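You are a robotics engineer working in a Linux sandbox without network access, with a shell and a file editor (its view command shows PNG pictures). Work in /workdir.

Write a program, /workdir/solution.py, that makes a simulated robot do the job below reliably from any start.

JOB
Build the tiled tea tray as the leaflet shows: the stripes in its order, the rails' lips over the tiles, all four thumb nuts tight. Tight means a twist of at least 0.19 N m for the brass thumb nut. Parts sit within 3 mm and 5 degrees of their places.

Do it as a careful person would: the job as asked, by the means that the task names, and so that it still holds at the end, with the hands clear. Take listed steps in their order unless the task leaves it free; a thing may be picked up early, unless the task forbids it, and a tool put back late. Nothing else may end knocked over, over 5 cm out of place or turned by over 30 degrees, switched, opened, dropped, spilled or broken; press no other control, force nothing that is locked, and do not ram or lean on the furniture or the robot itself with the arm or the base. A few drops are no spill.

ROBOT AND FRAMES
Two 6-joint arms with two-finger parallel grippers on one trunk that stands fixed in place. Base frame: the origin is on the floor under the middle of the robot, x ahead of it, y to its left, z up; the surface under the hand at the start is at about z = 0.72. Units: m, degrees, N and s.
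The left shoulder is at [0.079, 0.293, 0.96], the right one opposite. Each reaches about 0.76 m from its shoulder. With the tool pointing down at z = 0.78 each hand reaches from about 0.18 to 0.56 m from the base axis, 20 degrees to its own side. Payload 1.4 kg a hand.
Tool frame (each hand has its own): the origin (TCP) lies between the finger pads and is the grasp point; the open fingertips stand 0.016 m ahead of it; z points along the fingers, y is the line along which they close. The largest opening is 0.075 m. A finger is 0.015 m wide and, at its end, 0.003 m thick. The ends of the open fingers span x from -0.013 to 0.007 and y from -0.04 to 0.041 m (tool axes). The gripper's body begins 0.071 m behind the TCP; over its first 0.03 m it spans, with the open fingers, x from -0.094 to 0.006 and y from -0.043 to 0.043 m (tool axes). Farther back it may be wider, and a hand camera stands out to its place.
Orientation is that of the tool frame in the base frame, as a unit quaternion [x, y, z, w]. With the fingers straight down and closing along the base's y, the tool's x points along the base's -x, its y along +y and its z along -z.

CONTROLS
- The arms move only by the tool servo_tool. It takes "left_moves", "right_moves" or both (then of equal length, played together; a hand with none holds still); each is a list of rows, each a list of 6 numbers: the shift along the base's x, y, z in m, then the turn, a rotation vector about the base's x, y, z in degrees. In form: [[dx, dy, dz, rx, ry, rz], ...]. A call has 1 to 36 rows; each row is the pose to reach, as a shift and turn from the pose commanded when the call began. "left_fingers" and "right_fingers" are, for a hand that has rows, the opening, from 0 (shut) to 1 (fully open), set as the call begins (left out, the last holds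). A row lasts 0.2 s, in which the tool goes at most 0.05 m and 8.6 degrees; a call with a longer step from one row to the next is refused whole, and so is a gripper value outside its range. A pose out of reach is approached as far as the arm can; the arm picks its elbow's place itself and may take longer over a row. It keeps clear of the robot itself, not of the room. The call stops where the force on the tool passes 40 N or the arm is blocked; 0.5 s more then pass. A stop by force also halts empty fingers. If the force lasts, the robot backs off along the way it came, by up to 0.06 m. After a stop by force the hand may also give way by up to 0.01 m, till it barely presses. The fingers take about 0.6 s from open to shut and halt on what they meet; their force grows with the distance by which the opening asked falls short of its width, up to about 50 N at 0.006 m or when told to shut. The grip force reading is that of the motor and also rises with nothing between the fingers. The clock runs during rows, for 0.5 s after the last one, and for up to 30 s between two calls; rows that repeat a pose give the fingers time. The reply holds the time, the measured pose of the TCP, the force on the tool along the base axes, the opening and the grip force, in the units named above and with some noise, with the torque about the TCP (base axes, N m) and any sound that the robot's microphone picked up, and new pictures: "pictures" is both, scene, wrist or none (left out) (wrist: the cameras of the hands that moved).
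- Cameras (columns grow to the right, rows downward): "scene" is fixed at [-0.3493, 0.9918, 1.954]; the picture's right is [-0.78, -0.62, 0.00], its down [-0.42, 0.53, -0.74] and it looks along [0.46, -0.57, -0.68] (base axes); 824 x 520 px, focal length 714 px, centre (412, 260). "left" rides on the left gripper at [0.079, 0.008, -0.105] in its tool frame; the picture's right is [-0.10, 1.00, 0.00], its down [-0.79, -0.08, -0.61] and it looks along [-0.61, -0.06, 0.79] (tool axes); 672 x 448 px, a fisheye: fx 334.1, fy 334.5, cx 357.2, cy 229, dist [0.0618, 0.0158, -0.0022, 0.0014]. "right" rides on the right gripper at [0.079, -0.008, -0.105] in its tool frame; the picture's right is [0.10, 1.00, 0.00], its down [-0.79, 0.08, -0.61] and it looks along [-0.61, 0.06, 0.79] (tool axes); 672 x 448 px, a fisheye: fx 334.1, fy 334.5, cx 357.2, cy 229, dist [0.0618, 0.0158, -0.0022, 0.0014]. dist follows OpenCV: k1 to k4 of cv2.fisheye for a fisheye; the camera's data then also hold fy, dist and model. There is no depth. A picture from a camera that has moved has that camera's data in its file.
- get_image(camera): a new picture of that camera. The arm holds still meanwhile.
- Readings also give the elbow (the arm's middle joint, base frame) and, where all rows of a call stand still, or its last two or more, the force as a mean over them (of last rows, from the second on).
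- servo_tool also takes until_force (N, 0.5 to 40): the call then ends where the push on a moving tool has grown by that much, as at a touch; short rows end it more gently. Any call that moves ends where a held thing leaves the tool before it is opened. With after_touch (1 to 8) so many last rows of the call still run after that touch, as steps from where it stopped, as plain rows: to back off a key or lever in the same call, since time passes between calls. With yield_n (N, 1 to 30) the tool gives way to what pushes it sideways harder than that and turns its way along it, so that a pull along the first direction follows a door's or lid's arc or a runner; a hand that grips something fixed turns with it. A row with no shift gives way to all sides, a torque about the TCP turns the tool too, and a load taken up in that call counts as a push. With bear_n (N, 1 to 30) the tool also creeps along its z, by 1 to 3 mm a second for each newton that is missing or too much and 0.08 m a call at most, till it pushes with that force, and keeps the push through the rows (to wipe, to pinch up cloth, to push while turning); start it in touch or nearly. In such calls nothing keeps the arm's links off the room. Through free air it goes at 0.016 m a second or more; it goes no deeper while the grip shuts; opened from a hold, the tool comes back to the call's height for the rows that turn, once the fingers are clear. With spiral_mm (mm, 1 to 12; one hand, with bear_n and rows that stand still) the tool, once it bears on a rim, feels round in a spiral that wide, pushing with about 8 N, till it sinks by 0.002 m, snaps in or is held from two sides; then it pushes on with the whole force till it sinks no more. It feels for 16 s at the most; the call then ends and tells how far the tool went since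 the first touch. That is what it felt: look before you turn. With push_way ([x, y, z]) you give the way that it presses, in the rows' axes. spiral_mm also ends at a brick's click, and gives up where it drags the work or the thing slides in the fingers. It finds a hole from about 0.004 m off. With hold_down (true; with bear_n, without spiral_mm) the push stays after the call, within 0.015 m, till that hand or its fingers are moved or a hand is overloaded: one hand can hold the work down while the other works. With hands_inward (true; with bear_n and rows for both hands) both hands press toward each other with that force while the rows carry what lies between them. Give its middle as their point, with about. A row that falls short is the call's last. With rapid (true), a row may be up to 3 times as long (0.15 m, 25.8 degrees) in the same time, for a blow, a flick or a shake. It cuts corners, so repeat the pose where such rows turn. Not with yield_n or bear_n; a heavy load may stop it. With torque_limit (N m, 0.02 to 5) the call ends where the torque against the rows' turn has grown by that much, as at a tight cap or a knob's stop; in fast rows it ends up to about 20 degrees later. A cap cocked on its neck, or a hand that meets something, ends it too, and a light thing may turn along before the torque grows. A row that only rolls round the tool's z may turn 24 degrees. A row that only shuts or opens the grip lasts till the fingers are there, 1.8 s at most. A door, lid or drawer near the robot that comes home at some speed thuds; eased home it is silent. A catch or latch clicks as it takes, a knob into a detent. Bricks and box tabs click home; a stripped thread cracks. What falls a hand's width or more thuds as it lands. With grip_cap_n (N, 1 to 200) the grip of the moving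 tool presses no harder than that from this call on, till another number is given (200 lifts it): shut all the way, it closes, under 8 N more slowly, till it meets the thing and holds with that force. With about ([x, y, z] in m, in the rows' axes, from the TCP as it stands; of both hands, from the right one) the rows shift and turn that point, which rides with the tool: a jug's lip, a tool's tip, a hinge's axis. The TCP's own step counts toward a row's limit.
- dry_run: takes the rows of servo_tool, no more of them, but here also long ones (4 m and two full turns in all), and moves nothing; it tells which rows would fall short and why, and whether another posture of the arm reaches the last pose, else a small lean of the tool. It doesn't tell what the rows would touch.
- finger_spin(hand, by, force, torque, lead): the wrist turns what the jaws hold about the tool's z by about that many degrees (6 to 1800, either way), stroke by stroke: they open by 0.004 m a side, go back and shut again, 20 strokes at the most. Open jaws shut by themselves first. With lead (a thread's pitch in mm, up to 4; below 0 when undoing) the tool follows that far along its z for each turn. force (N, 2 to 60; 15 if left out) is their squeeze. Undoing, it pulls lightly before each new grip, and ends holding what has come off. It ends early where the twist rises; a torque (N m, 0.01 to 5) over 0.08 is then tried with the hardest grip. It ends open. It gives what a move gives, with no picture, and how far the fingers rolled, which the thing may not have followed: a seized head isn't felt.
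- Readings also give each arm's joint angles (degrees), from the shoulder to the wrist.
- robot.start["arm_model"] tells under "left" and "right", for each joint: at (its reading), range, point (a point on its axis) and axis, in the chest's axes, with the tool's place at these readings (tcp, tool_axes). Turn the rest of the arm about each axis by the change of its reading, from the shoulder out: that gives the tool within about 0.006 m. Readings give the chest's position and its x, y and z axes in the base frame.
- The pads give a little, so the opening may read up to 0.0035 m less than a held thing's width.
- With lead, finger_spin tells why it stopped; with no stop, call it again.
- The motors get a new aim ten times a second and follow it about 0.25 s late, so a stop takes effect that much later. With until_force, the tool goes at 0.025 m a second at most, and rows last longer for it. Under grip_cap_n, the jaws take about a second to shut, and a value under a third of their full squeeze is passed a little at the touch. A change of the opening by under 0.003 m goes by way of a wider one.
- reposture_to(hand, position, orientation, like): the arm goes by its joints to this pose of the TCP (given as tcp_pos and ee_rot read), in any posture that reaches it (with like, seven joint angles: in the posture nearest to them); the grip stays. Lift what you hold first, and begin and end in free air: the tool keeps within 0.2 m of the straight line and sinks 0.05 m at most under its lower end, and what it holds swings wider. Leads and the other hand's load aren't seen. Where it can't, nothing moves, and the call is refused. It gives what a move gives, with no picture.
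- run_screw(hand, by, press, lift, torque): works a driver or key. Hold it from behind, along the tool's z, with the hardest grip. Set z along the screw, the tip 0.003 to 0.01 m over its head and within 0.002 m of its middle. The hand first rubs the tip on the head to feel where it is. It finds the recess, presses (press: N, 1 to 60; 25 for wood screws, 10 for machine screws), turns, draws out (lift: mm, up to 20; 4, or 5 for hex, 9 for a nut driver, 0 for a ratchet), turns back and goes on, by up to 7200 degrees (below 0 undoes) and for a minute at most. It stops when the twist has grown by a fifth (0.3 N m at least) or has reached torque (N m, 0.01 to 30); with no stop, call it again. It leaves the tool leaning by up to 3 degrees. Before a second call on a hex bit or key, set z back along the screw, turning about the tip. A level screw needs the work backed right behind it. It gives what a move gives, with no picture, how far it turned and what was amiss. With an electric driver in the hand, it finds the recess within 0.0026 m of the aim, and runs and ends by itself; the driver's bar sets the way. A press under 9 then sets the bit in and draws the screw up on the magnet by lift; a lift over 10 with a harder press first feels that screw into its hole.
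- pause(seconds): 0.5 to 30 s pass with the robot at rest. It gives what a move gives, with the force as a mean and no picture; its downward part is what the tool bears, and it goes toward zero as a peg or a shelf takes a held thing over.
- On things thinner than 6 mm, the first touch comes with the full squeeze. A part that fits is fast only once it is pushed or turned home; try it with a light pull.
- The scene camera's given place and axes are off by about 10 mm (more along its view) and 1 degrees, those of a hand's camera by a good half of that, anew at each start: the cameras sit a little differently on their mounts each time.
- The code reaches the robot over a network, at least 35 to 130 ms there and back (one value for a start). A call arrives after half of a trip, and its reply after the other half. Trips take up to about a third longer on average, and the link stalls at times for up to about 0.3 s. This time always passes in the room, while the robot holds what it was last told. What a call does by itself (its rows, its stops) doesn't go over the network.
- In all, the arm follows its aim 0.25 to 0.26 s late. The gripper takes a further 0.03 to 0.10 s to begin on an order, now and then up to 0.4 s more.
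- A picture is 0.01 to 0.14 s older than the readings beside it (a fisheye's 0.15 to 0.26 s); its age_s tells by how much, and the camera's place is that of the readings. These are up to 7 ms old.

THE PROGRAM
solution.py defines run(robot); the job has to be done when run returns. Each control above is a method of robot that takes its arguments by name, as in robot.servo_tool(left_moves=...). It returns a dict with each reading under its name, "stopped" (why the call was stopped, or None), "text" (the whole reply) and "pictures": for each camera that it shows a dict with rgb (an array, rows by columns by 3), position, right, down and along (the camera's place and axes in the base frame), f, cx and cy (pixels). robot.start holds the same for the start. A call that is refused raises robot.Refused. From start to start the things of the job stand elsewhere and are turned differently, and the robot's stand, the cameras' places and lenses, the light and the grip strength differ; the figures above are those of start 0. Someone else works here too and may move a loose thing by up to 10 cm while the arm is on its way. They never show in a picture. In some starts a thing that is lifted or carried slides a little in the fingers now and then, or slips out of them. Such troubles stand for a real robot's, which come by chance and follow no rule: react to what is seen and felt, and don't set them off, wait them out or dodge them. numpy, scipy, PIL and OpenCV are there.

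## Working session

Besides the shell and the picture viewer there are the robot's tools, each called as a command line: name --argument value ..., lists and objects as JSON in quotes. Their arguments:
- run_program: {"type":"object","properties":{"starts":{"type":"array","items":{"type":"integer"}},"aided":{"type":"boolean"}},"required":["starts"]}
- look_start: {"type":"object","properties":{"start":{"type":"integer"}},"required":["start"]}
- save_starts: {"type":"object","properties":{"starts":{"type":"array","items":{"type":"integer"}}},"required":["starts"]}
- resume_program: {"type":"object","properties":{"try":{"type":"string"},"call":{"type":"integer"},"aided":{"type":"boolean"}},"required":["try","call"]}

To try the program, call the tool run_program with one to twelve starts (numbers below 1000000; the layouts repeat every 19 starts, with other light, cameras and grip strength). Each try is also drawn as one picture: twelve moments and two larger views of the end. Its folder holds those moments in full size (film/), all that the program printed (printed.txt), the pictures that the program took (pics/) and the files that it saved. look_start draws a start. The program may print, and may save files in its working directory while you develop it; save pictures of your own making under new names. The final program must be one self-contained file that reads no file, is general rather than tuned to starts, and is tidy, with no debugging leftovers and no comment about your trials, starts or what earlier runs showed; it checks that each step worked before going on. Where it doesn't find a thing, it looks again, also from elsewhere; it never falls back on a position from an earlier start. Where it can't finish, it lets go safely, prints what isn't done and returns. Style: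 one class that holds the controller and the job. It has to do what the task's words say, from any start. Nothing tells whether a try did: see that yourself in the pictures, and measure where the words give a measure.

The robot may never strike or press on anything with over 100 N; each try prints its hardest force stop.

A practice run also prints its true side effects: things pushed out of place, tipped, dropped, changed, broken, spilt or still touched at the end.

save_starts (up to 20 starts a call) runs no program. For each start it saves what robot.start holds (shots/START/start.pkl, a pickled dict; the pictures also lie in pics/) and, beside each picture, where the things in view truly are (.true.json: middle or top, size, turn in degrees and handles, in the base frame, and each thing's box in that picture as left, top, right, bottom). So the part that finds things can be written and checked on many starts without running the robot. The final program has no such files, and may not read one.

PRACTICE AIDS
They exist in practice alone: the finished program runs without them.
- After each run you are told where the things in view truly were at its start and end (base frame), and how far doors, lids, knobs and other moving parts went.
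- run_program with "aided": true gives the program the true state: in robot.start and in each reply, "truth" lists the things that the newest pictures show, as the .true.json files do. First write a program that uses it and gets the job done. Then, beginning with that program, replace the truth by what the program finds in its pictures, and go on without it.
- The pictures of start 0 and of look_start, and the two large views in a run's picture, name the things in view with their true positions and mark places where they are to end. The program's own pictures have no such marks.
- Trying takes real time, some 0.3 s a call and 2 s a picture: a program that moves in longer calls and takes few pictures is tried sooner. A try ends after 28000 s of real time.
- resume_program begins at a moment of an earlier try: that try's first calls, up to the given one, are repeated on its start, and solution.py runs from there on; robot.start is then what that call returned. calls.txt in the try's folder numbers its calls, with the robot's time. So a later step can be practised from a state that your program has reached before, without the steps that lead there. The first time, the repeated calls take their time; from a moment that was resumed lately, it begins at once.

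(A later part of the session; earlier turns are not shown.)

run_program --starts '[76,77,78,79,80,81,82,87,88,90,91,93]' --aided true

```text
start 76: the program ran to its end; ended at 799 s after 263 calls; force stops 0; side effects: none; picture: runs/014_start76/film.png
truly, at the start (base frame, m): walnut base board middle [0.42, -0.06, 0.746], turned -90.0 degrees; wide white tile middle [0.537, 0.188, 0.733], turned -89.0 degrees; narrow grey tile middle [0.6, 0.121, 0.731], turned -112.0 degrees; wide white tile middle [0.535, 0.315, 0.733], turned -89.0 degrees; narrow black tile middle [0.536, 0.275, 0.733], turned -89.0 degrees; wide beige tile middle [0.662, 0.246, 0.725], turned -5.0 degrees; narrow black tile middle [0.381, 0.193, 0.733], turned -89.0 degrees; wide white tile middle [0.382, 0.153, 0.733], turned -89.0 degrees; narrow grey tile middle [0.534, 0.355, 0.733], turned -89.0 degrees; wide beige tile middle [0.38, 0.266, 0.733], turned -89.0 degrees; narrow grey tile middle [0.38, 0.226, 0.733], turned -89.0 degrees; wide white tile middle [0.379, 0.313, 0.733], turned -89.0 degrees; narrow black tile middle [0.378, 0.353, 0.733], turned -89.0 degrees; long rail middle [0.48, -0.28, 0.735], turned 0.0 degrees; handle bar middle [0.55, -0.403, 0.749], turned -90.0 degrees; long rail middle [0.48, -0.338, 0.735], turned 0.0 degrees
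truly, at the end (base frame, m): walnut base board middle [0.419, -0.061, 0.746], turned -92.0 degrees; wide white tile middle [0.537, 0.188, 0.733], turned -89.0 degrees; narrow grey tile middle [0.6, 0.121, 0.731], turned -112.0 degrees; wide white tile middle [0.535, 0.315, 0.733], turned -89.0 degrees; narrow black tile middle [0.536, 0.275, 0.733], turned -89.0 degrees; wide beige tile middle [0.662, 0.246, 0.725], turned -5.0 degrees; narrow black tile middle [0.381, 0.193, 0.733], turned -89.0 degrees; wide white tile middle [0.382, 0.153, 0.733], turned -89.0 degrees; narrow grey tile middle [0.534, 0.355, 0.733], turned -89.0 degrees; wide beige tile middle [0.38, 0.266, 0.733], turned -89.0 degrees; narrow grey tile middle [0.38, 0.226, 0.733], turned -89.0 degrees; wide white tile middle [0.379, 0.313, 0.733], turned -89.0 degrees; narrow black tile middle [0.378, 0.353, 0.733], turned -89.0 degrees; long rail middle [0.338, -0.057, 0.74], turned -92.0 degrees; handle bar middle [0.424, 0.091, 0.768], turned -92.0 degrees; long rail middle [0.499, -0.064, 0.74], turned 88.0 degrees
calls 263 t 799.1 wall 1610 cpu 118

start 77: the program ran to its end; ended at 699 s after 239 calls; force stops 0; side effects: none; picture: runs/014_start77/film.png
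truly, at the start (base frame, m): walnut base board middle [0.361, -0.375, 0.746], turned -135.0 degrees; wide white tile middle [0.615, -0.389, 0.731], turned 138.0 degrees; narrow grey tile middle [0.537, -0.383, 0.725], turned 148.0 degrees; wide white tile middle [0.712, -0.191, 0.733], turned -135.0 degrees; narrow black tile middle [0.683, -0.219, 0.733], turned -135.0 degrees; wide beige tile middle [0.655, -0.247, 0.733], turned -135.0 degrees; narrow black tile middle [0.517, -0.165, 0.733], turned -135.0 degrees; wide white tile middle [0.488, -0.193, 0.733], turned -135.0 degrees; narrow grey tile middle [0.74, -0.162, 0.733], turned -135.0 degrees; wide beige tile middle [0.568, -0.113, 0.733], turned -135.0 degrees; narrow grey tile middle [0.54, -0.142, 0.733], turned -135.0 degrees; wide white tile middle [0.601, -0.08, 0.733], turned -135.0 degrees; narrow black tile middle [0.63, -0.052, 0.733], turned -135.0 degrees; long rail middle [0.247, -0.573, 0.735], turned -45.0 degrees; handle bar middle [0.21, -0.709, 0.749], turned -135.0 degrees; long rail middle [0.206, -0.614, 0.735], turned -45.0 degrees
truly, at the end (base frame, m): walnut base board middle [0.361, -0.375, 0.746], turned -135.0 degrees; wide white tile middle [0.417, -0.319, 0.735], turned 45.0 degrees; narrow grey tile middle [0.433, -0.302, 0.735], turned 45.0 degrees; wide white tile middle [0.36, -0.368, 0.745], turned -63.0 degrees; narrow black tile middle [0.684, -0.219, 0.733], turned -135.0 degrees; wide beige tile middle [0.317, -0.419, 0.735], turned -135.0 degrees; narrow black tile middle [0.4, -0.335, 0.735], turned -135.0 degrees; wide white tile middle [0.45, -0.286, 0.735], turned -135.0 degrees; narrow grey tile middle [0.76, -0.142, 0.73], turned -144.0 degrees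; wide beige tile middle [0.385, -0.352, 0.735], turned -135.0 degrees; narrow grey tile middle [0.335, -0.401, 0.735], turned -134.0 degrees; wide white tile middle [0.351, -0.385, 0.735], turned -134.0 degrees; narrow black tile middle [0.368, -0.368, 0.735], turned -135.0 degrees; long rail middle [0.247, -0.573, 0.735], turned -45.0 degrees; handle bar middle [0.21, -0.709, 0.749], turned -135.0 degrees; long rail middle [0.206, -0.614, 0.735], turned -45.0 degrees
eback (most recent call last):
  File "solution.py", line 2305, in run
    (MAIN or TrayBuilder.build)(b)
    ~~~~~~~~~~~~~~~~~~~~~~~~~~~^^^
  File "solution.py", line 2341, in MAIN
    b.carry_on(range(13) if _TILES else (13, 14, 15, 16) + ((17, 20) if _start % 4 < 2 else (18, 19)))
    ~~~~~~~~~~^^^^^^^^^^^^^^^^^^^^^^^^^^^^^^^^^^^^^^^^^^^^^^^^^^^^^^^^^^^^^^^^^^^^^^^^^^^^^^^^^^^^^^^^
  File "solution.py", line 2204, in carry_on
    self.persist(*step)
    ~~~~~~~~~~~~^^^^^^^
  File "solution.py", line 2193, in persist
    raise RuntimeError(trouble)
RuntimeError: the tile is not where it was

calls 239 t 698.6 wall 1275 cpu 189

start 78: the program ran to its end; ended at 845 s after 278 calls; force stops 0; side effects: none; picture: runs/014_start78/film.png
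truly, at the start (base frame, m): walnut base board middle [0.424, 0.046, 0.746], turned -87.0 degrees; wide white tile middle [0.597, 0.324, 0.733], turned -81.0 degrees; narrow grey tile middle [0.538, 0.252, 0.733], turned -90.0 degrees; wide white tile middle [0.538, 0.419, 0.733], turned -90.0 degrees; narrow black tile middle [0.538, 0.379, 0.733], turned -90.0 degrees; wide beige tile middle [0.614, 0.097, 0.725], turned -78.0 degrees; narrow black tile middle [0.382, 0.299, 0.733], turned -90.0 degrees; wide white tile middle [0.382, 0.259, 0.733], turned -90.0 degrees; narrow grey tile middle [0.538, 0.459, 0.733], turned -90.0 degrees; wide beige tile middle [0.382, 0.372, 0.733], turned -90.0 degrees; narrow grey tile middle [0.382, 0.332, 0.733], turned -90.0 degrees; wide white tile middle [0.382, 0.419, 0.733], turned -90.0 degrees; narrow black tile middle [0.367, 0.466, 0.733], turned 90.0 degrees; long rail middle [0.48, -0.18, 0.735], turned 0.0 degrees; handle bar middle [0.55, -0.303, 0.749], turned -90.0 degrees; long rail middle [0.48, -0.238, 0.735], turned 0.0 degrees
truly, at the end (base frame, m): walnut base board middle [0.421, 0.047, 0.746], turned -88.0 degrees; wide white tile middle [0.597, 0.324, 0.733], turned -81.0 degrees; narrow grey tile middle [0.538, 0.252, 0.733], turned -90.0 degrees; wide white tile middle [0.538, 0.419, 0.733], turned -90.0 degrees; narrow black tile middle [0.538, 0.379, 0.733], turned -90.0 degrees; wide beige tile middle [0.614, 0.097, 0.725], turned -78.0 degrees; narrow black tile middle [0.382, 0.299, 0.733], turned -90.0 degrees; wide white tile middle [0.382, 0.259, 0.733], turned -90.0 degrees; narrow grey tile middle [0.538, 0.459, 0.733], turned -90.0 degrees; wide beige tile middle [0.382, 0.372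, 0.733], turned -90.0 degrees; narrow grey tile middle [0.382, 0.332, 0.733], turned -90.0 degrees; wide white tile middle [0.382, 0.419, 0.733], turned -90.0 degrees; narrow black tile middle [0.367, 0.466, 0.733], turned 90.0 degrees; long rail middle [0.501, 0.049, 0.74], turned 92.0 degrees; handle bar middle [0.416, 0.199, 0.768], turned 92.0 degrees; long rail middle [0.341, 0.045, 0.74], turned -88.0 degrees
calls 278 t 845.1 wall 1645 cpu 118

start 79: the program ran to its end; ended at 836 s after 289 calls; force stops 0; side effects: none; picture: runs/014_start79/film.png
truly, at the start (base frame, m): walnut base board middle [0.43, 0.045, 0.746], turned -88.0 degrees; wide white tile middle [0.538, 0.292, 0.733], turned -90.0 degrees; narrow grey tile middle [0.602, 0.161, 0.725], turned 139.0 degrees; wide white tile middle [0.538, 0.419, 0.733], turned -90.0 degrees; narrow black tile middle [0.538, 0.379, 0.733], turned -90.0 degrees; wide beige tile middle [0.538, 0.339, 0.733], turned -90.0 degrees; narrow black tile middle [0.382, 0.299, 0.733], turned -90.0 degrees; wide white tile middle [0.382, 0.259, 0.733], turned -90.0 degrees; narrow grey tile middle [0.538, 0.459, 0.733], turned -90.0 degrees; wide beige tile middle [0.382, 0.372, 0.733], turned -90.0 degrees; narrow grey tile middle [0.656, 0.317, 0.725], turned -170.0 degrees; wide white tile middle [0.382, 0.419, 0.733], turned -90.0 degrees; narrow black tile middle [0.382, 0.459, 0.733], turned -90.0 degrees; long rail middle [0.48, -0.18, 0.735], turned 0.0 degrees; handle bar middle [0.55, -0.303, 0.749], turned -90.0 degrees; long rail middle [0.48, -0.238, 0.735], turned 0.0 degrees
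truly, at the end (base frame, m): walnut base board middle [0.43, 0.046, 0.746], turned -89.0 degrees; wide white tile middle [0.538, 0.292, 0.733], turned -90.0 degrees; narrow grey tile middle [0.602, 0.161, 0.725], turned 139.0 degrees; wide white tile middle [0.538, 0.419, 0.733], turned -90.0 degrees; narrow black tile middle [0.538, 0.379, 0.733], turned -90.0 degrees; wide beige tile middle [0.538, 0.339, 0.733], turned -90.0 degrees; narrow black tile middle [0.382, 0.299, 0.733], turned -90.0 degrees; wide white tile middle [0.382, 0.259, 0.733], turned -90.0 degrees; narrow grey tile middle [0.538, 0.459, 0.733], turned -90.0 degrees; wide beige tile middle [0.382, 0.372, 0.733], turned -90.0 degrees; narrow grey tile middle [0.656, 0.317, 0.725], turned -170.0 degrees; wide white tile middle [0.382, 0.419, 0.733], turned -90.0 degrees; narrow black tile middle [0.382, 0.459, 0.733], turned -90.0 degrees; long rail middle [0.51, 0.047, 0.74], turned 91.0 degrees; handle bar middle [0.428, 0.198, 0.768], turned 91.0 degrees; long rail middle [0.35, 0.044, 0.74], turned -89.0 degrees
calls 289 t 836.5 wall 1619 cpu 115

start 80: the program ran to its end; ended at 819 s after 263 calls; force stops 0; side effects: none; picture: runs/014_start80/film.png
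truly, at the start (base frame, m): walnut base board middle [0.37, 0.04, 0.746], turned -90.0 degrees; wide white tile middle [0.55, 0.138, 0.725], turned 159.0 degrees; narrow grey tile middle [0.537, 0.271, 0.733], turned -93.0 degrees; wide white tile middle [0.482, 0.42, 0.733], turned -89.0 degrees; narrow black tile middle [0.483, 0.38, 0.733], turned -89.0 degrees; wide beige tile middle [0.484, 0.34, 0.733], turned -89.0 degrees; narrow black tile middle [0.243, 0.113, 0.725], turned 172.0 degrees; wide white tile middle [0.33, 0.257, 0.733], turned -89.0 degrees; narrow grey tile middle [0.481, 0.46, 0.733], turned -89.0 degrees; wide beige tile middle [0.327, 0.37, 0.733], turned -89.0 degrees; narrow grey tile middle [0.328, 0.33, 0.733], turned -89.0 degrees; wide white tile middle [0.326, 0.417, 0.733], turned -89.0 degrees; narrow black tile middle [0.325, 0.457, 0.733], turned -89.0 degrees; long rail middle [0.43, -0.18, 0.735], turned 0.0 degrees; handle bar middle [0.5, -0.303, 0.749], turned -90.0 degrees; long rail middle [0.43, -0.238, 0.735], turned 0.0 degrees
truly, at the end (base frame, m): walnut base board middle [0.369, 0.039, 0.746], turned -91.0 degrees; wide white tile middle [0.55, 0.138, 0.725], turned 159.0 degrees; narrow grey tile middle [0.537, 0.271, 0.733], turned -93.0 degrees; wide white tile middle [0.482, 0.42, 0.733], turned -89.0 degrees; narrow black tile middle [0.483, 0.38, 0.733], turned -89.0 degrees; wide beige tile middle [0.484, 0.34, 0.733], turned -89.0 degrees; narrow black tile middle [0.243, 0.113, 0.725], turned 172.0 degrees; wide white tile middle [0.33, 0.257, 0.733], turned -89.0 degrees; narrow grey tile middle [0.481, 0.46, 0.733], turned -89.0 degrees; wide beige tile middle [0.327, 0.37, 0.733], turned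 -89.0 degrees; narrow grey tile middle [0.328, 0.33, 0.733], turned -89.0 degrees; wide white tile middle [0.326, 0.417, 0.733], turned -89.0 degrees; narrow black tile middle [0.325, 0.457, 0.733], turned -89.0 degrees; long rail middle [0.448, 0.037, 0.74], turned 89.0 degrees; handle bar middle [0.373, 0.193, 0.768], turned 89.0 degrees; long rail middle [0.29, 0.042, 0.74], turned -91.0 degrees
calls 263 t 818.9 wall 1573 cpu 128

start 81: the program ran to its end; ended at 871 s after 334 calls; force stops 0; side effects: none; picture: runs/014_start81/film.png
truly, at the start (base frame, m): walnut base board middle [0.461, 0.087, 0.746], turned -94.0 degrees; wide white tile middle [0.582, 0.342, 0.733], turned -89.0 degrees; narrow grey tile middle [0.582, 0.302, 0.733], turned -89.0 degrees; wide white tile middle [0.581, 0.469, 0.733], turned -89.0 degrees; narrow black tile middle [0.722, 0.234, 0.725], turned 19.0 degrees; wide beige tile middle [0.582, 0.389, 0.733], turned -89.0 degrees; narrow black tile middle [0.426, 0.348, 0.733], turned -89.0 degrees; wide white tile middle [0.426, 0.308, 0.733], turned -89.0 degrees; narrow grey tile middle [0.58, 0.509, 0.733], turned -89.0 degrees; wide beige tile middle [0.425, 0.421, 0.733], turned -89.0 degrees; narrow grey tile middle [0.426, 0.381, 0.733], turned -89.0 degrees; wide white tile middle [0.425, 0.468, 0.733], turned -89.0 degrees; narrow black tile middle [0.424, 0.508, 0.733], turned -89.0 degrees; long rail middle [0.53, -0.13, 0.735], turned 0.0 degrees; handle bar middle [0.6, -0.253, 0.749], turned -90.0 degrees; long rail middle [0.53, -0.188, 0.735], turned 0.0 degrees
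truly, at the end (base frame, m): walnut base board middle [0.461, 0.087, 0.746], turned -94.0 degrees; wide white tile middle [0.461, 0.072, 0.735], turned -94.0 degrees; narrow grey tile middle [0.459, 0.049, 0.735], turned -94.0 degrees; wide white tile middle [0.454, -0.021, 0.735], turned -94.0 degrees; narrow black tile middle [0.452, -0.045, 0.735], turned 86.0 degrees; wide beige tile middle [0.457, 0.026, 0.735], turned -94.0 degrees; narrow black tile middle [0.465, 0.142, 0.735], turned -94.0 degrees; wide white tile middle [0.471, 0.212, 0.735], turned -94.0 degrees; narrow grey tile middle [0.455, 0.002, 0.735], turned -94.0 degrees; wide beige tile middle [0.464, 0.118, 0.735], turned -94.0 degrees; narrow grey tile middle [0.469, 0.189, 0.735], turned -94.0 degrees; wide white tile middle [0.468, 0.165, 0.735], turned -94.0 degrees; narrow black tile middle [0.463, 0.095, 0.735], turned -94.0 degrees; long rail middle [0.53, -0.13, 0.735], turned 0.0 degrees; handle bar middle [0.6, -0.253, 0.749], turned -90.0 degrees; long rail middle [0.53, -0.188, 0.735], turned 0.0 degrees
calls 334 t 871.2 wall 1704 cpu 156

start 82: the program ran to its end; ended at 714 s after 236 calls; force stops 0; side effects: none; picture: runs/014_start82/film.png
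truly, at the start (base frame, m): walnut base board middle [0.37, -0.01, 0.746], turned -90.0 degrees; wide white tile middle [0.488, 0.242, 0.733], turned -90.0 degrees; narrow grey tile middle [0.488, 0.202, 0.733], turned -90.0 degrees; wide white tile middle [0.488, 0.369, 0.733], turned -90.0 degrees; narrow black tile middle [0.488, 0.329, 0.733], turned -90.0 degrees; wide beige tile middle [0.488, 0.289, 0.733], turned -90.0 degrees; narrow black tile middle [0.546, 0.107, 0.725], turned 139.0 degrees; wide white tile middle [0.332, 0.209, 0.733], turned -90.0 degrees; narrow grey tile middle [0.488, 0.409, 0.733], turned -90.0 degrees; wide beige tile middle [0.332, 0.322, 0.733], turned -90.0 degrees; narrow grey tile middle [0.332, 0.282, 0.733], turned -90.0 degrees; wide white tile middle [0.332, 0.369, 0.733], turned -90.0 degrees; narrow black tile middle [0.332, 0.409, 0.733], turned -90.0 degrees; long rail middle [0.43, -0.23, 0.735], turned 0.0 degrees; handle bar middle [0.5, -0.353, 0.749], turned -90.0 degrees; long rail middle [0.43, -0.288, 0.735], turned 0.0 degrees
truly, at the end (base frame, m): walnut base board middle [0.371, -0.009, 0.746], turned -90.0 degrees; wide white tile middle [0.488, 0.242, 0.733], turned -90.0 degrees; narrow grey tile middle [0.488, 0.202, 0.733], turned -90.0 degrees; wide white tile middle [0.488, 0.369, 0.733], turned -90.0 degrees; narrow black tile middle [0.488, 0.329, 0.733], turned -90.0 degrees; wide beige tile middle [0.488, 0.289, 0.733], turned -90.0 degrees; narrow black tile middle [0.546, 0.107, 0.725], turned 139.0 degrees; wide white tile middle [0.332, 0.209, 0.733], turned -90.0 degrees; narrow grey tile middle [0.488, 0.409, 0.733], turned -90.0 degrees; wide beige tile middle [0.332, 0.322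, 0.733], turned -90.0 degrees; narrow grey tile middle [0.332, 0.282, 0.733], turned -90.0 degrees; wide white tile middle [0.332, 0.369, 0.733], turned -90.0 degrees; narrow black tile middle [0.332, 0.409, 0.733], turned -90.0 degrees; long rail middle [0.452, -0.008, 0.74], turned 90.0 degrees; handle bar middle [0.372, 0.144, 0.768], turned -90.0 degrees; long rail middle [0.291, -0.01, 0.74], turned -90.0 degrees
calls 236 t 713.7 wall 1392 cpu 98

start 87: the program ran to its end; ended at 808 s after 301 calls; force stops 0; side effects: none; picture: runs/014_start87/film.png
truly, at the start (base frame, m): walnut base board middle [0.42, -0.11, 0.746], turned -90.0 degrees; wide white tile middle [0.538, 0.141, 0.733], turned -90.0 degrees; narrow grey tile middle [0.538, 0.101, 0.733], turned -90.0 degrees; wide white tile middle [0.538, 0.268, 0.733], turned -90.0 degrees; narrow black tile middle [0.677, 0.165, 0.725], turned -169.0 degrees; wide beige tile middle [0.538, 0.188, 0.733], turned -90.0 degrees; narrow black tile middle [0.382, 0.148, 0.733], turned -90.0 degrees; wide white tile middle [0.382, 0.108, 0.733], turned -90.0 degrees; narrow grey tile middle [0.538, 0.308, 0.733], turned -90.0 degrees; wide beige tile middle [0.382, 0.221, 0.733], turned -90.0 degrees; narrow grey tile middle [0.382, 0.181, 0.733], turned -90.0 degrees; wide white tile middle [0.382, 0.268, 0.733], turned -90.0 degrees; narrow black tile middle [0.382, 0.308, 0.733], turned -90.0 degrees; long rail middle [0.48, -0.33, 0.735], turned 0.0 degrees; handle bar middle [0.55, -0.453, 0.749], turned -90.0 degrees; long rail middle [0.48, -0.388, 0.735], turned 0.0 degrees
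truly, at the end (base frame, m): walnut base board middle [0.42, -0.11, 0.746], turned -90.0 degrees; wide white tile middle [0.42, -0.217, 0.735], turned -90.0 degrees; narrow grey tile middle [0.421, -0.194, 0.735], turned -90.0 degrees; wide white tile middle [0.421, -0.125, 0.735], turned -90.0 degrees; narrow black tile middle [0.42, -0.241, 0.735], turned -90.0 degrees; wide beige tile middle [0.421, -0.171, 0.735], turned -90.0 degrees; narrow black tile middle [0.42, -0.101, 0.735], turned -90.0 degrees; wide white tile middle [0.421, -0.031, 0.735], turned -90.0 degrees; narrow grey tile middle [0.42, -0.148, 0.735], turned -90.0 degrees; wide beige tile middle [0.42, -0.078, 0.735], turned -90.0 degrees; narrow grey tile middle [0.42, -0.008, 0.735], turned -90.0 degrees; wide white tile middle [0.42, 0.015, 0.735], turned -90.0 degrees; narrow black tile middle [0.421, -0.055, 0.735], turned -90.0 degrees; long rail middle [0.48, -0.33, 0.735], turned 0.0 degrees; handle bar middle [0.55, -0.453, 0.749], turned -90.0 degrees; long rail middle [0.48, -0.388, 0.735], turned 0.0 degrees
calls 301 t 807.8 wall 1495 cpu 162

start 88: the program ran to its end; ended at 894 s after 340 calls; force stops 0; side effects: none; picture: runs/014_start88/film.png
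truly, at the start (base frame, m): walnut base board middle [0.42, 0.04, 0.746], turned -90.0 degrees; wide white tile middle [0.538, 0.291, 0.733], turned -90.0 degrees; narrow grey tile middle [0.292, 0.055, 0.725], turned 175.0 degrees; wide white tile middle [0.538, 0.418, 0.733], turned -90.0 degrees; narrow black tile middle [0.702, 0.338, 0.725], turned 17.0 degrees; wide beige tile middle [0.538, 0.338, 0.733], turned -90.0 degrees; narrow black tile middle [0.632, 0.145, 0.725], turned 18.0 degrees; wide white tile middle [0.382, 0.258, 0.733], turned -90.0 degrees; narrow grey tile middle [0.538, 0.458, 0.733], turned -90.0 degrees; wide beige tile middle [0.382, 0.371, 0.733], turned -90.0 degrees; narrow grey tile middle [0.551, 0.244, 0.733], turned 95.0 degrees; wide white tile middle [0.382, 0.418, 0.733], turned -90.0 degrees; narrow black tile middle [0.28, 0.403, 0.725], turned -1.0 degrees; long rail middle [0.48, -0.18, 0.735], turned 0.0 degrees; handle bar middle [0.55, -0.303, 0.749], turned -90.0 degrees; long rail middle [0.48, -0.238, 0.735], turned 0.0 degrees
truly, at the end (base frame, m): walnut base board middle [0.42, 0.04, 0.746], turned -90.0 degrees; wide white tile middle [0.42, 0.026, 0.735], turned -90.0 degrees; narrow grey tile middle [0.421, 0.142, 0.735], turned -90.0 degrees; wide white tile middle [0.421, -0.067, 0.735], turned -90.0 degrees; narrow black tile middle [0.42, -0.092, 0.735], turned 90.0 degrees; wide beige tile middle [0.42, -0.02, 0.735], turned -90.0 degrees; narrow black tile middle [0.421, 0.049, 0.735], turned 90.0 degrees; wide white tile middle [0.42, 0.165, 0.735], turned -90.0 degrees; narrow grey tile middle [0.42, -0.044, 0.735], turned -90.0 degrees; wide beige tile middle [0.42, 0.072, 0.735], turned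 -90.0 degrees; narrow grey tile middle [0.42, 0.003, 0.735], turned 90.0 degrees; wide white tile middle [0.421, 0.118, 0.735], turned -90.0 degrees; narrow black tile middle [0.421, 0.095, 0.735], turned -90.0 degrees; long rail middle [0.48, -0.18, 0.735], turned 0.0 degrees; handle bar middle [0.55, -0.303, 0.749], turned -90.0 degrees; long rail middle [0.48, -0.238, 0.735], turned 0.0 degrees
calls 340 t 894.2 wall 1610 cpu 165

start 90: the program ran to its end; ended at 767 s after 241 calls; force stops 0; side effects: none; picture: runs/014_start90/film.png
truly, at the start (base frame, m): walnut base board middle [0.47, -0.01, 0.746], turned -90.0 degrees; wide white tile middle [0.586, 0.244, 0.733], turned -91.0 degrees; narrow grey tile middle [0.585, 0.204, 0.733], turned -91.0 degrees; wide white tile middle [0.588, 0.371, 0.733], turned -91.0 degrees; narrow black tile middle [0.587, 0.331, 0.733], turned -91.0 degrees; wide beige tile middle [0.587, 0.291, 0.733], turned -91.0 degrees; narrow black tile middle [0.656, 0.142, 0.725], turned -104.0 degrees; wide white tile middle [0.429, 0.214, 0.733], turned -91.0 degrees; narrow grey tile middle [0.589, 0.411, 0.733], turned -91.0 degrees; wide beige tile middle [0.431, 0.327, 0.733], turned -91.0 degrees; narrow grey tile middle [0.402, 0.265, 0.733], turned -91.0 degrees; wide white tile middle [0.432, 0.374, 0.733], turned -91.0 degrees; narrow black tile middle [0.433, 0.414, 0.733], turned -91.0 degrees; long rail middle [0.53, -0.23, 0.735], turned 0.0 degrees; handle bar middle [0.6, -0.353, 0.749], turned -90.0 degrees; long rail middle [0.53, -0.288, 0.735], turned 0.0 degrees
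truly, at the end (base frame, m): walnut base board middle [0.468, -0.009, 0.746], turned -90.0 degrees; wide white tile middle [0.586, 0.244, 0.733], turned -91.0 degrees; narrow grey tile middle [0.585, 0.204, 0.733], turned -91.0 degrees; wide white tile middle [0.588, 0.371, 0.733], turned -91.0 degrees; narrow black tile middle [0.587, 0.331, 0.733], turned -91.0 degrees; wide beige tile middle [0.587, 0.291, 0.733], turned -91.0 degrees; narrow black tile middle [0.656, 0.142, 0.725], turned -104.0 degrees; wide white tile middle [0.429, 0.214, 0.733], turned -91.0 degrees; narrow grey tile middle [0.589, 0.411, 0.733], turned -91.0 degrees; wide beige tile middle [0.431, 0.327, 0.733], turned -91.0 degrees; narrow grey tile middle [0.402, 0.265, 0.733], turned -91.0 degrees; wide white tile middle [0.432, 0.374, 0.733], turned -91.0 degrees; narrow black tile middle [0.433, 0.414, 0.733], turned -91.0 degrees; long rail middle [0.549, -0.009, 0.74], turned 90.0 degrees; handle bar middle [0.468, 0.144, 0.768], turned -90.0 degrees; long rail middle [0.388, -0.009, 0.74], turned -90.0 degrees
calls 241 t 767.1 wall 1551 cpu 107

start 91: the program ran to its end; ended at 901 s after 345 calls; force stops 0; side effects: inlay strip12 is still touched; picture: runs/014_start91/film.png
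truly, at the start (base frame, m): walnut base board middle [0.461, -0.008, 0.746], turned -96.0 degrees; wide white tile middle [0.709, 0.095, 0.725], turned -1.0 degrees; narrow grey tile middle [0.588, 0.202, 0.733], turned -90.0 degrees; wide white tile middle [0.588, 0.369, 0.733], turned -90.0 degrees; narrow black tile middle [0.588, 0.329, 0.733], turned -90.0 degrees; wide beige tile middle [0.672, 0.277, 0.732], turned -89.0 degrees; narrow black tile middle [0.432, 0.249, 0.733], turned -90.0 degrees; wide white tile middle [0.432, 0.209, 0.733], turned -90.0 degrees; narrow grey tile middle [0.588, 0.409, 0.733], turned -90.0 degrees; wide beige tile middle [0.432, 0.322, 0.733], turned -90.0 degrees; narrow grey tile middle [0.432, 0.282, 0.733], turned -90.0 degrees; wide white tile middle [0.432, 0.369, 0.733], turned -90.0 degrees; narrow black tile middle [0.432, 0.409, 0.733], turned -90.0 degrees; long rail middle [0.53, -0.23, 0.735], turned 0.0 degrees; handle bar middle [0.6, -0.353, 0.749], turned -90.0 degrees; long rail middle [0.53, -0.288, 0.735], turned 0.0 degrees
truly, at the end (base frame, m): walnut base board middle [0.461, -0.008, 0.746], turned -96.0 degrees; wide white tile middle [0.45, -0.116, 0.735], turned 84.0 degrees; narrow grey tile middle [0.458, -0.047, 0.735], turned -95.0 degrees; wide white tile middle [0.469, 0.07, 0.735], turned -96.0 degrees; narrow black tile middle [0.462, -0.001, 0.735], turned -95.0 degrees; wide beige tile middle [0.455, -0.07, 0.735], turned -96.0 degrees; narrow black tile middle [0.466, 0.047, 0.735], turned -96.0 degrees; wide white tile middle [0.474, 0.117, 0.735], turned -96.0 degrees; narrow grey tile middle [0.453, -0.093, 0.735], turned -96.0 degrees; wide beige tile middle [0.464, 0.023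, 0.735], turned -95.0 degrees; narrow grey tile middle [0.472, 0.094, 0.735], turned -95.0 degrees; wide white tile middle [0.459, -0.024, 0.735], turned -95.0 degrees; narrow black tile middle [0.431, 0.409, 0.746], turned -90.0 degrees; long rail middle [0.53, -0.23, 0.735], turned 0.0 degrees; handle bar middle [0.6, -0.353, 0.749], turned -90.0 degrees; long rail middle [0.53, -0.288, 0.735], turned 0.0 degrees
 self.move(arm, raised(self.tool(arm), 0.015), pace=0.25)
    ~~~~~~~~~^^^^^^^^^^^^^^^^^^^^^^^^^^^^^^^^^^^^^^^^^^^^^^^
  File "solution.py", line 1300, in move
    return self.servo(arm, commands, **options)
           ~~~~~~~~~~^^^^^^^^^^^^^^^^^^^^^^^^^^
  File "solution.py", line 1275, in servo
    reply = self.robot.servo_tool(**options)
  File "solution.py", line 2289, in call
    self.keep(name, k, r)
    ~~~~~~~~~^^^^^^^^^^^^
  File "solution.py", line 2335, in _capped
    if _S.t > 900: raise SystemError('time cap')
                   ^^^^^^^^^^^^^^^^^^^^^^^^^^^^^
SystemError: time cap

calls 345 t 901.0 wall 1691 cpu 159

start 93: the program ran to its end; ended at 900 s after 322 calls; force stops 0; side effects: none; picture: runs/014_start93/film.png
truly, at the start (base frame, m): walnut base board middle [0.469, -0.016, 0.746], turned -87.0 degrees; wide white tile middle [0.588, 0.241, 0.733], turned -90.0 degrees; narrow grey tile middle [0.699, 0.18, 0.725], turned 9.0 degrees; wide white tile middle [0.588, 0.368, 0.733], turned -90.0 degrees; narrow black tile middle [0.61, 0.096, 0.725], turned -173.0 degrees; wide beige tile middle [0.588, 0.288, 0.733], turned -90.0 degrees; narrow black tile middle [0.432, 0.248, 0.733], turned -90.0 degrees; wide white tile middle [0.432, 0.208, 0.733], turned -90.0 degrees; narrow grey tile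 middle [0.774, 0.341, 0.725], turned -17.0 degrees; wide beige tile middle [0.432, 0.321, 0.733], turned -90.0 degrees; narrow grey tile middle [0.432, 0.281, 0.733], turned -90.0 degrees; wide white tile middle [0.432, 0.368, 0.733], turned -90.0 degrees; narrow black tile middle [0.432, 0.408, 0.733], turned -90.0 degrees; long rail middle [0.53, -0.23, 0.735], turned 0.0 degrees; handle bar middle [0.6, -0.353, 0.749], turned -90.0 degrees; long rail middle [0.53, -0.288, 0.735], turned 0.0 degrees
truly, at the end (base frame, m): walnut base board middle [0.469, -0.016, 0.746], turned -87.0 degrees; wide white tile middle [0.471, -0.032, 0.735], turned -87.0 degrees; narrow grey tile middle [0.471, -0.055, 0.735], turned 92.0 degrees; wide white tile middle [0.588, 0.369, 0.733], turned -90.0 degrees; narrow black tile middle [0.61, 0.096, 0.725], turned -173.0 degrees; wide beige tile middle [0.472, -0.078, 0.735], turned -88.0 degrees; narrow black tile middle [0.468, 0.038, 0.735], turned -87.0 degrees; wide white tile middle [0.467, 0.061, 0.735], turned -87.0 degrees; narrow grey tile middle [0.473, -0.101, 0.735], turned -88.0 degrees; wide beige tile middle [0.468, 0.015, 0.735], turned -87.0 degrees; narrow grey tile middle [0.465, 0.085, 0.735], turned -88.0 degrees; wide white tile middle [0.464, 0.109, 0.735], turned -87.0 degrees; narrow black tile middle [0.47, -0.008, 0.735], turned -87.0 degrees; long rail middle [0.53, -0.23, 0.735], turned 0.0 degrees; handle bar middle [0.6, -0.353, 0.749], turned -90.0 degrees; long rail middle [0.53, -0.288, 0.735], turned 0.0 degrees
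(arm, raised(grasp, 0.012), grasp, pace=0.4, rest=2)
    ~~~~~~~~~^^^^^^^^^^^^^^^^^^^^^^^^^^^^^^^^^^^^^^^^^^^^^^^^^^^^
  File "solution.py", line 1300, in move
    return self.servo(arm, commands, **options)
           ~~~~~~~~~~^^^^^^^^^^^^^^^^^^^^^^^^^^
  File "solution.py", line 1275, in servo
    reply = self.robot.servo_tool(**options)
  File "solution.py", line 2289, in call
    self.keep(name, k, r)
    ~~~~~~~~~^^^^^^^^^^^^
  File "solution.py", line 2335, in _capped
    if _S.t > 900: raise SystemError('time cap')
                   ^^^^^^^^^^^^^^^^^^^^^^^^^^^^^
SystemError: time cap

calls 322 t 900.2 wall 1653 cpu 180
```

```bash
cd /workdir; for s in 76 77 78 79 80 81 82 87 88 90 91 93; do echo "== $s"; grep -E "TROUBLE|TWIST|RAKE|scan" runs/014_start$s/log.txt | cut -c1-130 | head -16; done
```

```text
== 76
 182  559.3 TWIST 0.25 stopped in row 3 (left hand): the torque grew by the amount asked; the commanded pose is now the measured o
 228  694.2 TWIST 0.25 None [0.1, 0.12, 0.02]
 240  733.9 TWIST 0.25 stopped in row 16 (right hand): the torque grew by the amount asked; the commanded pose is now the measured
 245  744.8 TWIST 0.35 stopped in row 14 (right hand): the torque grew by the amount asked; the commanded pose is now the measured
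 250  759.6 TWIST 0.50 stopped in row 23 (right hand): the torque grew by the amount asked; the commanded pose is now the measured
 255  776.7 TWIST 0.70 None [0.03, -0.02, 0.5]
 260  792.1 TWIST 1.00 None [0.16, 0.05, 0.5]
== 77
  82  229.4 RAKE tile-black [605.6 4.8 728.0 -39.5] ease 19.28 [586.3 20.7 728.0 -39.5]
  90  254.5 scan [586.3 20.7 720.0] missing [('nut', None)]
 183  448.9 RAKE tile-white [699.7 -125.1 728.0 -39.6] ease 15.79 [634.2 -70.9 728.0 -39.6]
 191  489.8 scan [634.2 -70.9 720.0] missing [('nut', None)]
 202  532.5 RAKE tile-grey [725.7 -93.3 728.0 -39.5] ease 12.68 [718.2 -104.6 728.0 -27.6] [713.2 -117.1 728.0 -15.7]
 210  576.2 scan [718.2 -104.6 720.0] missing [('nut', None)]
 210  576.2 TROUBLE the tile is out of reach
 214  589.0 scan [752.1 -73.0 720.0] missing [('nut', None)]
 214  589.0 TROUBLE the tile is out of reach
 216  596.2 scan [852.9 57.4 720.0] missing [('tile', 'grey'), ('nut', None)]
 218  603.6 scan [515.5 -37.8 720.0] missing [('tile', 'grey'), ('nut', None)]
 220  614.2 scan [586.4 -393.1 720.0] missing [('nut', None)]
 221  620.1 TROUBLE the tile is not where it was
 225  630.2 scan [457.0 -284.4 720.0] missing [('tile', 'grey'), ('nut', None)]
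 227  641.9 scan [515.5 -37.8 720.0] missing [('tile', 'grey'), ('nut', None)]
 229  652.9 scan [586.4 -393.1 720.0] missing [('nut', None)]
== 78
 190  588.8 TWIST 0.25 stopped in row 6 (left hand): the torque grew by the amount asked; the commanded pose is now the measured o
 243  748.5 TWIST 0.25 None [0.4, 0.09, 0.06]
 255  781.4 TWIST 0.25 stopped in row 3 (right hand): the torque grew by the amount asked; the commanded pose is now the measured 
 260  788.2 TWIST 0.35 stopped in row 4 (right hand): the torque grew by the amount asked; the commanded pose is now the measured 
 265  805.6 TWIST 0.50 stopped in row 32 (right hand): the torque grew by the amount asked; the commanded pose is now the measured
 270  822.9 TWIST 0.70 None [0.05, 0.08, 0.51]
 275  837.7 TWIST 1.00 None [-0.09, -0.11, 0.39]
== 79
 210  612.8 TWIST 0.25 stopped in row 8 (left hand): the torque grew by the amount asked; the commanded pose is now the measured o
 266  777.0 TWIST 0.25 stopped in row 4 (right hand): the torque grew by the amount asked; the commanded pose is now the measured 
 271  786.0 TWIST 0.35 stopped in row 9 (right hand): the torque grew by the amount asked; the commanded pose is now the measured 
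 276  797.7 TWIST 0.50 stopped in row 19 (right hand): the torque grew by the amount asked; the commanded pose is now the measured
 281  813.6 TWIST 0.70 None [0.13, 0.07, 0.35]
 286  829.3 TWIST 1.00 None [0.13, 0.06, 0.41]
== 80
  30  148.3 TROUBLE the rail is not where it was
  34  158.5 scan [423.1 -243.2 720.0] missing [('rail', None)]
  36  171.3 scan [278.4 -292.7 720.0] missing []
 104  349.9 TROUBLE a place is out of the right hand's reach
 208  652.7 TWIST 0.25 stopped in row 12 (left hand): the torque grew by the amount asked; the commanded pose is now the measured 
 260  811.5 TWIST 0.25 stopped in row 16 (right hand): the torque grew by the amount asked; the commanded pose is now the measured
== 81
 191  485.4 TROUBLE the tile is not where it was
 195  494.7 scan [581.1 385.9 720.0] missing [('tile', 'beige')]
 197  504.6 scan [413.5 419.7 720.0] missing []
 262  644.2 RAKE tile-black [729.2 229.3 720.0 -71.6] ease 18.28 [702.2 211.9 720.0 -43.0]
 270  679.0 scan [702.2 211.9 720.0] missing []
== 82
 184  558.3 TWIST 0.25 stopped in row 25 (left hand): the torque grew by the amount asked; the commanded pose is now the measured 
 233  706.8 TWIST 0.25 stopped in row 9 (right hand): the torque grew by the amount asked; the commanded pose is now the measured 
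== 87
 220  587.2 TROUBLE the right hand was stopped
 224  596.9 scan [427.2 -201.0 720.0] missing []
 230  611.2 TROUBLE the fingers missed the tile
 234  620.9 scan [426.9 -117.8 720.0] missing []
 238  632.4 TROUBLE the fingers missed the tile
 242  642.0 scan [425.6 -25.5 720.0] missing []
 259  675.3 RAKE tile-black [680.1 177.3 720.0 -78.1] ease 19.28 [667.3 173.1 720.0 -66.2]
 268  712.0 scan [667.3 173.1 720.0] missing []
== 88
 238  611.9 TROUBLE a tile is not in its place
 242  623.2 scan [423.7 -46.8 720.0] missing [('nut', None)]
 295  752.0 RAKE tile-black [707.6 335.5 720.0 -73.5] ease 18.28 [680.1 319.1 720.0 -44.9]
 304  788.0 scan [680.1 319.1 720.0] missing [('nut', None)]
== 90
 188  601.8 TWIST 0.25 stopped in row 15 (left hand): the torque grew by the amount asked; the commanded pose is now the measured 
 238  759.6 TWIST 0.25 stopped in row 8 (right hand): the torque grew by the amount asked; the commanded pose is now the measured 
== 91
 150  412.8 RAKE tile-white [714.1 78.4 720.0 -92.5] ease 17.56 [671.4 64.8 720.0 -52.2]
 159  450.9 scan [671.4 64.8 720.0] missing [('tile', 'black'), ('bar', None)]
 163  462.9 TROUBLE the fingers missed the tile
 167  473.4 scan [475.2 106.5 720.0] missing [('tile', 'white'), ('tile', 'black'), ('bar', None)]
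 169  484.4 scan [426.0 319.5 720.0] missing [('bar', None)]
 174  495.4 TROUBLE the left hand was stopped
 178  505.2 scan [445.2 357.5 720.0] missing [('bar', None)]
 225  619.8 TROUBLE a tile does not lie flat
== 93
 172  455.8 TROUBLE a tile does not lie flat
 229  600.0 RAKE tile-grey [695.7 170.4 720.0 -81.4] ease 15.85 [708.4 86.4 720.0 -81.4] [678.8 73.9 720.0 -52.8]
 237  649.6 scan [708.4 86.4 720.0] missing []
 237  649.6 RAKE tile-grey [705.7 85.4 719.7 95.1] ease 18.28 [675.4 74.7 719.7 123.7]
 245  682.8 scan [675.4 74.7 720.0] missing []
 288  783.4 RAKE tile-grey [775.9 331.0 720.0 72.5] ease 13.64 [740.3 358.6 720.0 32.0]
 296  816.5 scan [740.3 358.6 720.0] missing []
```

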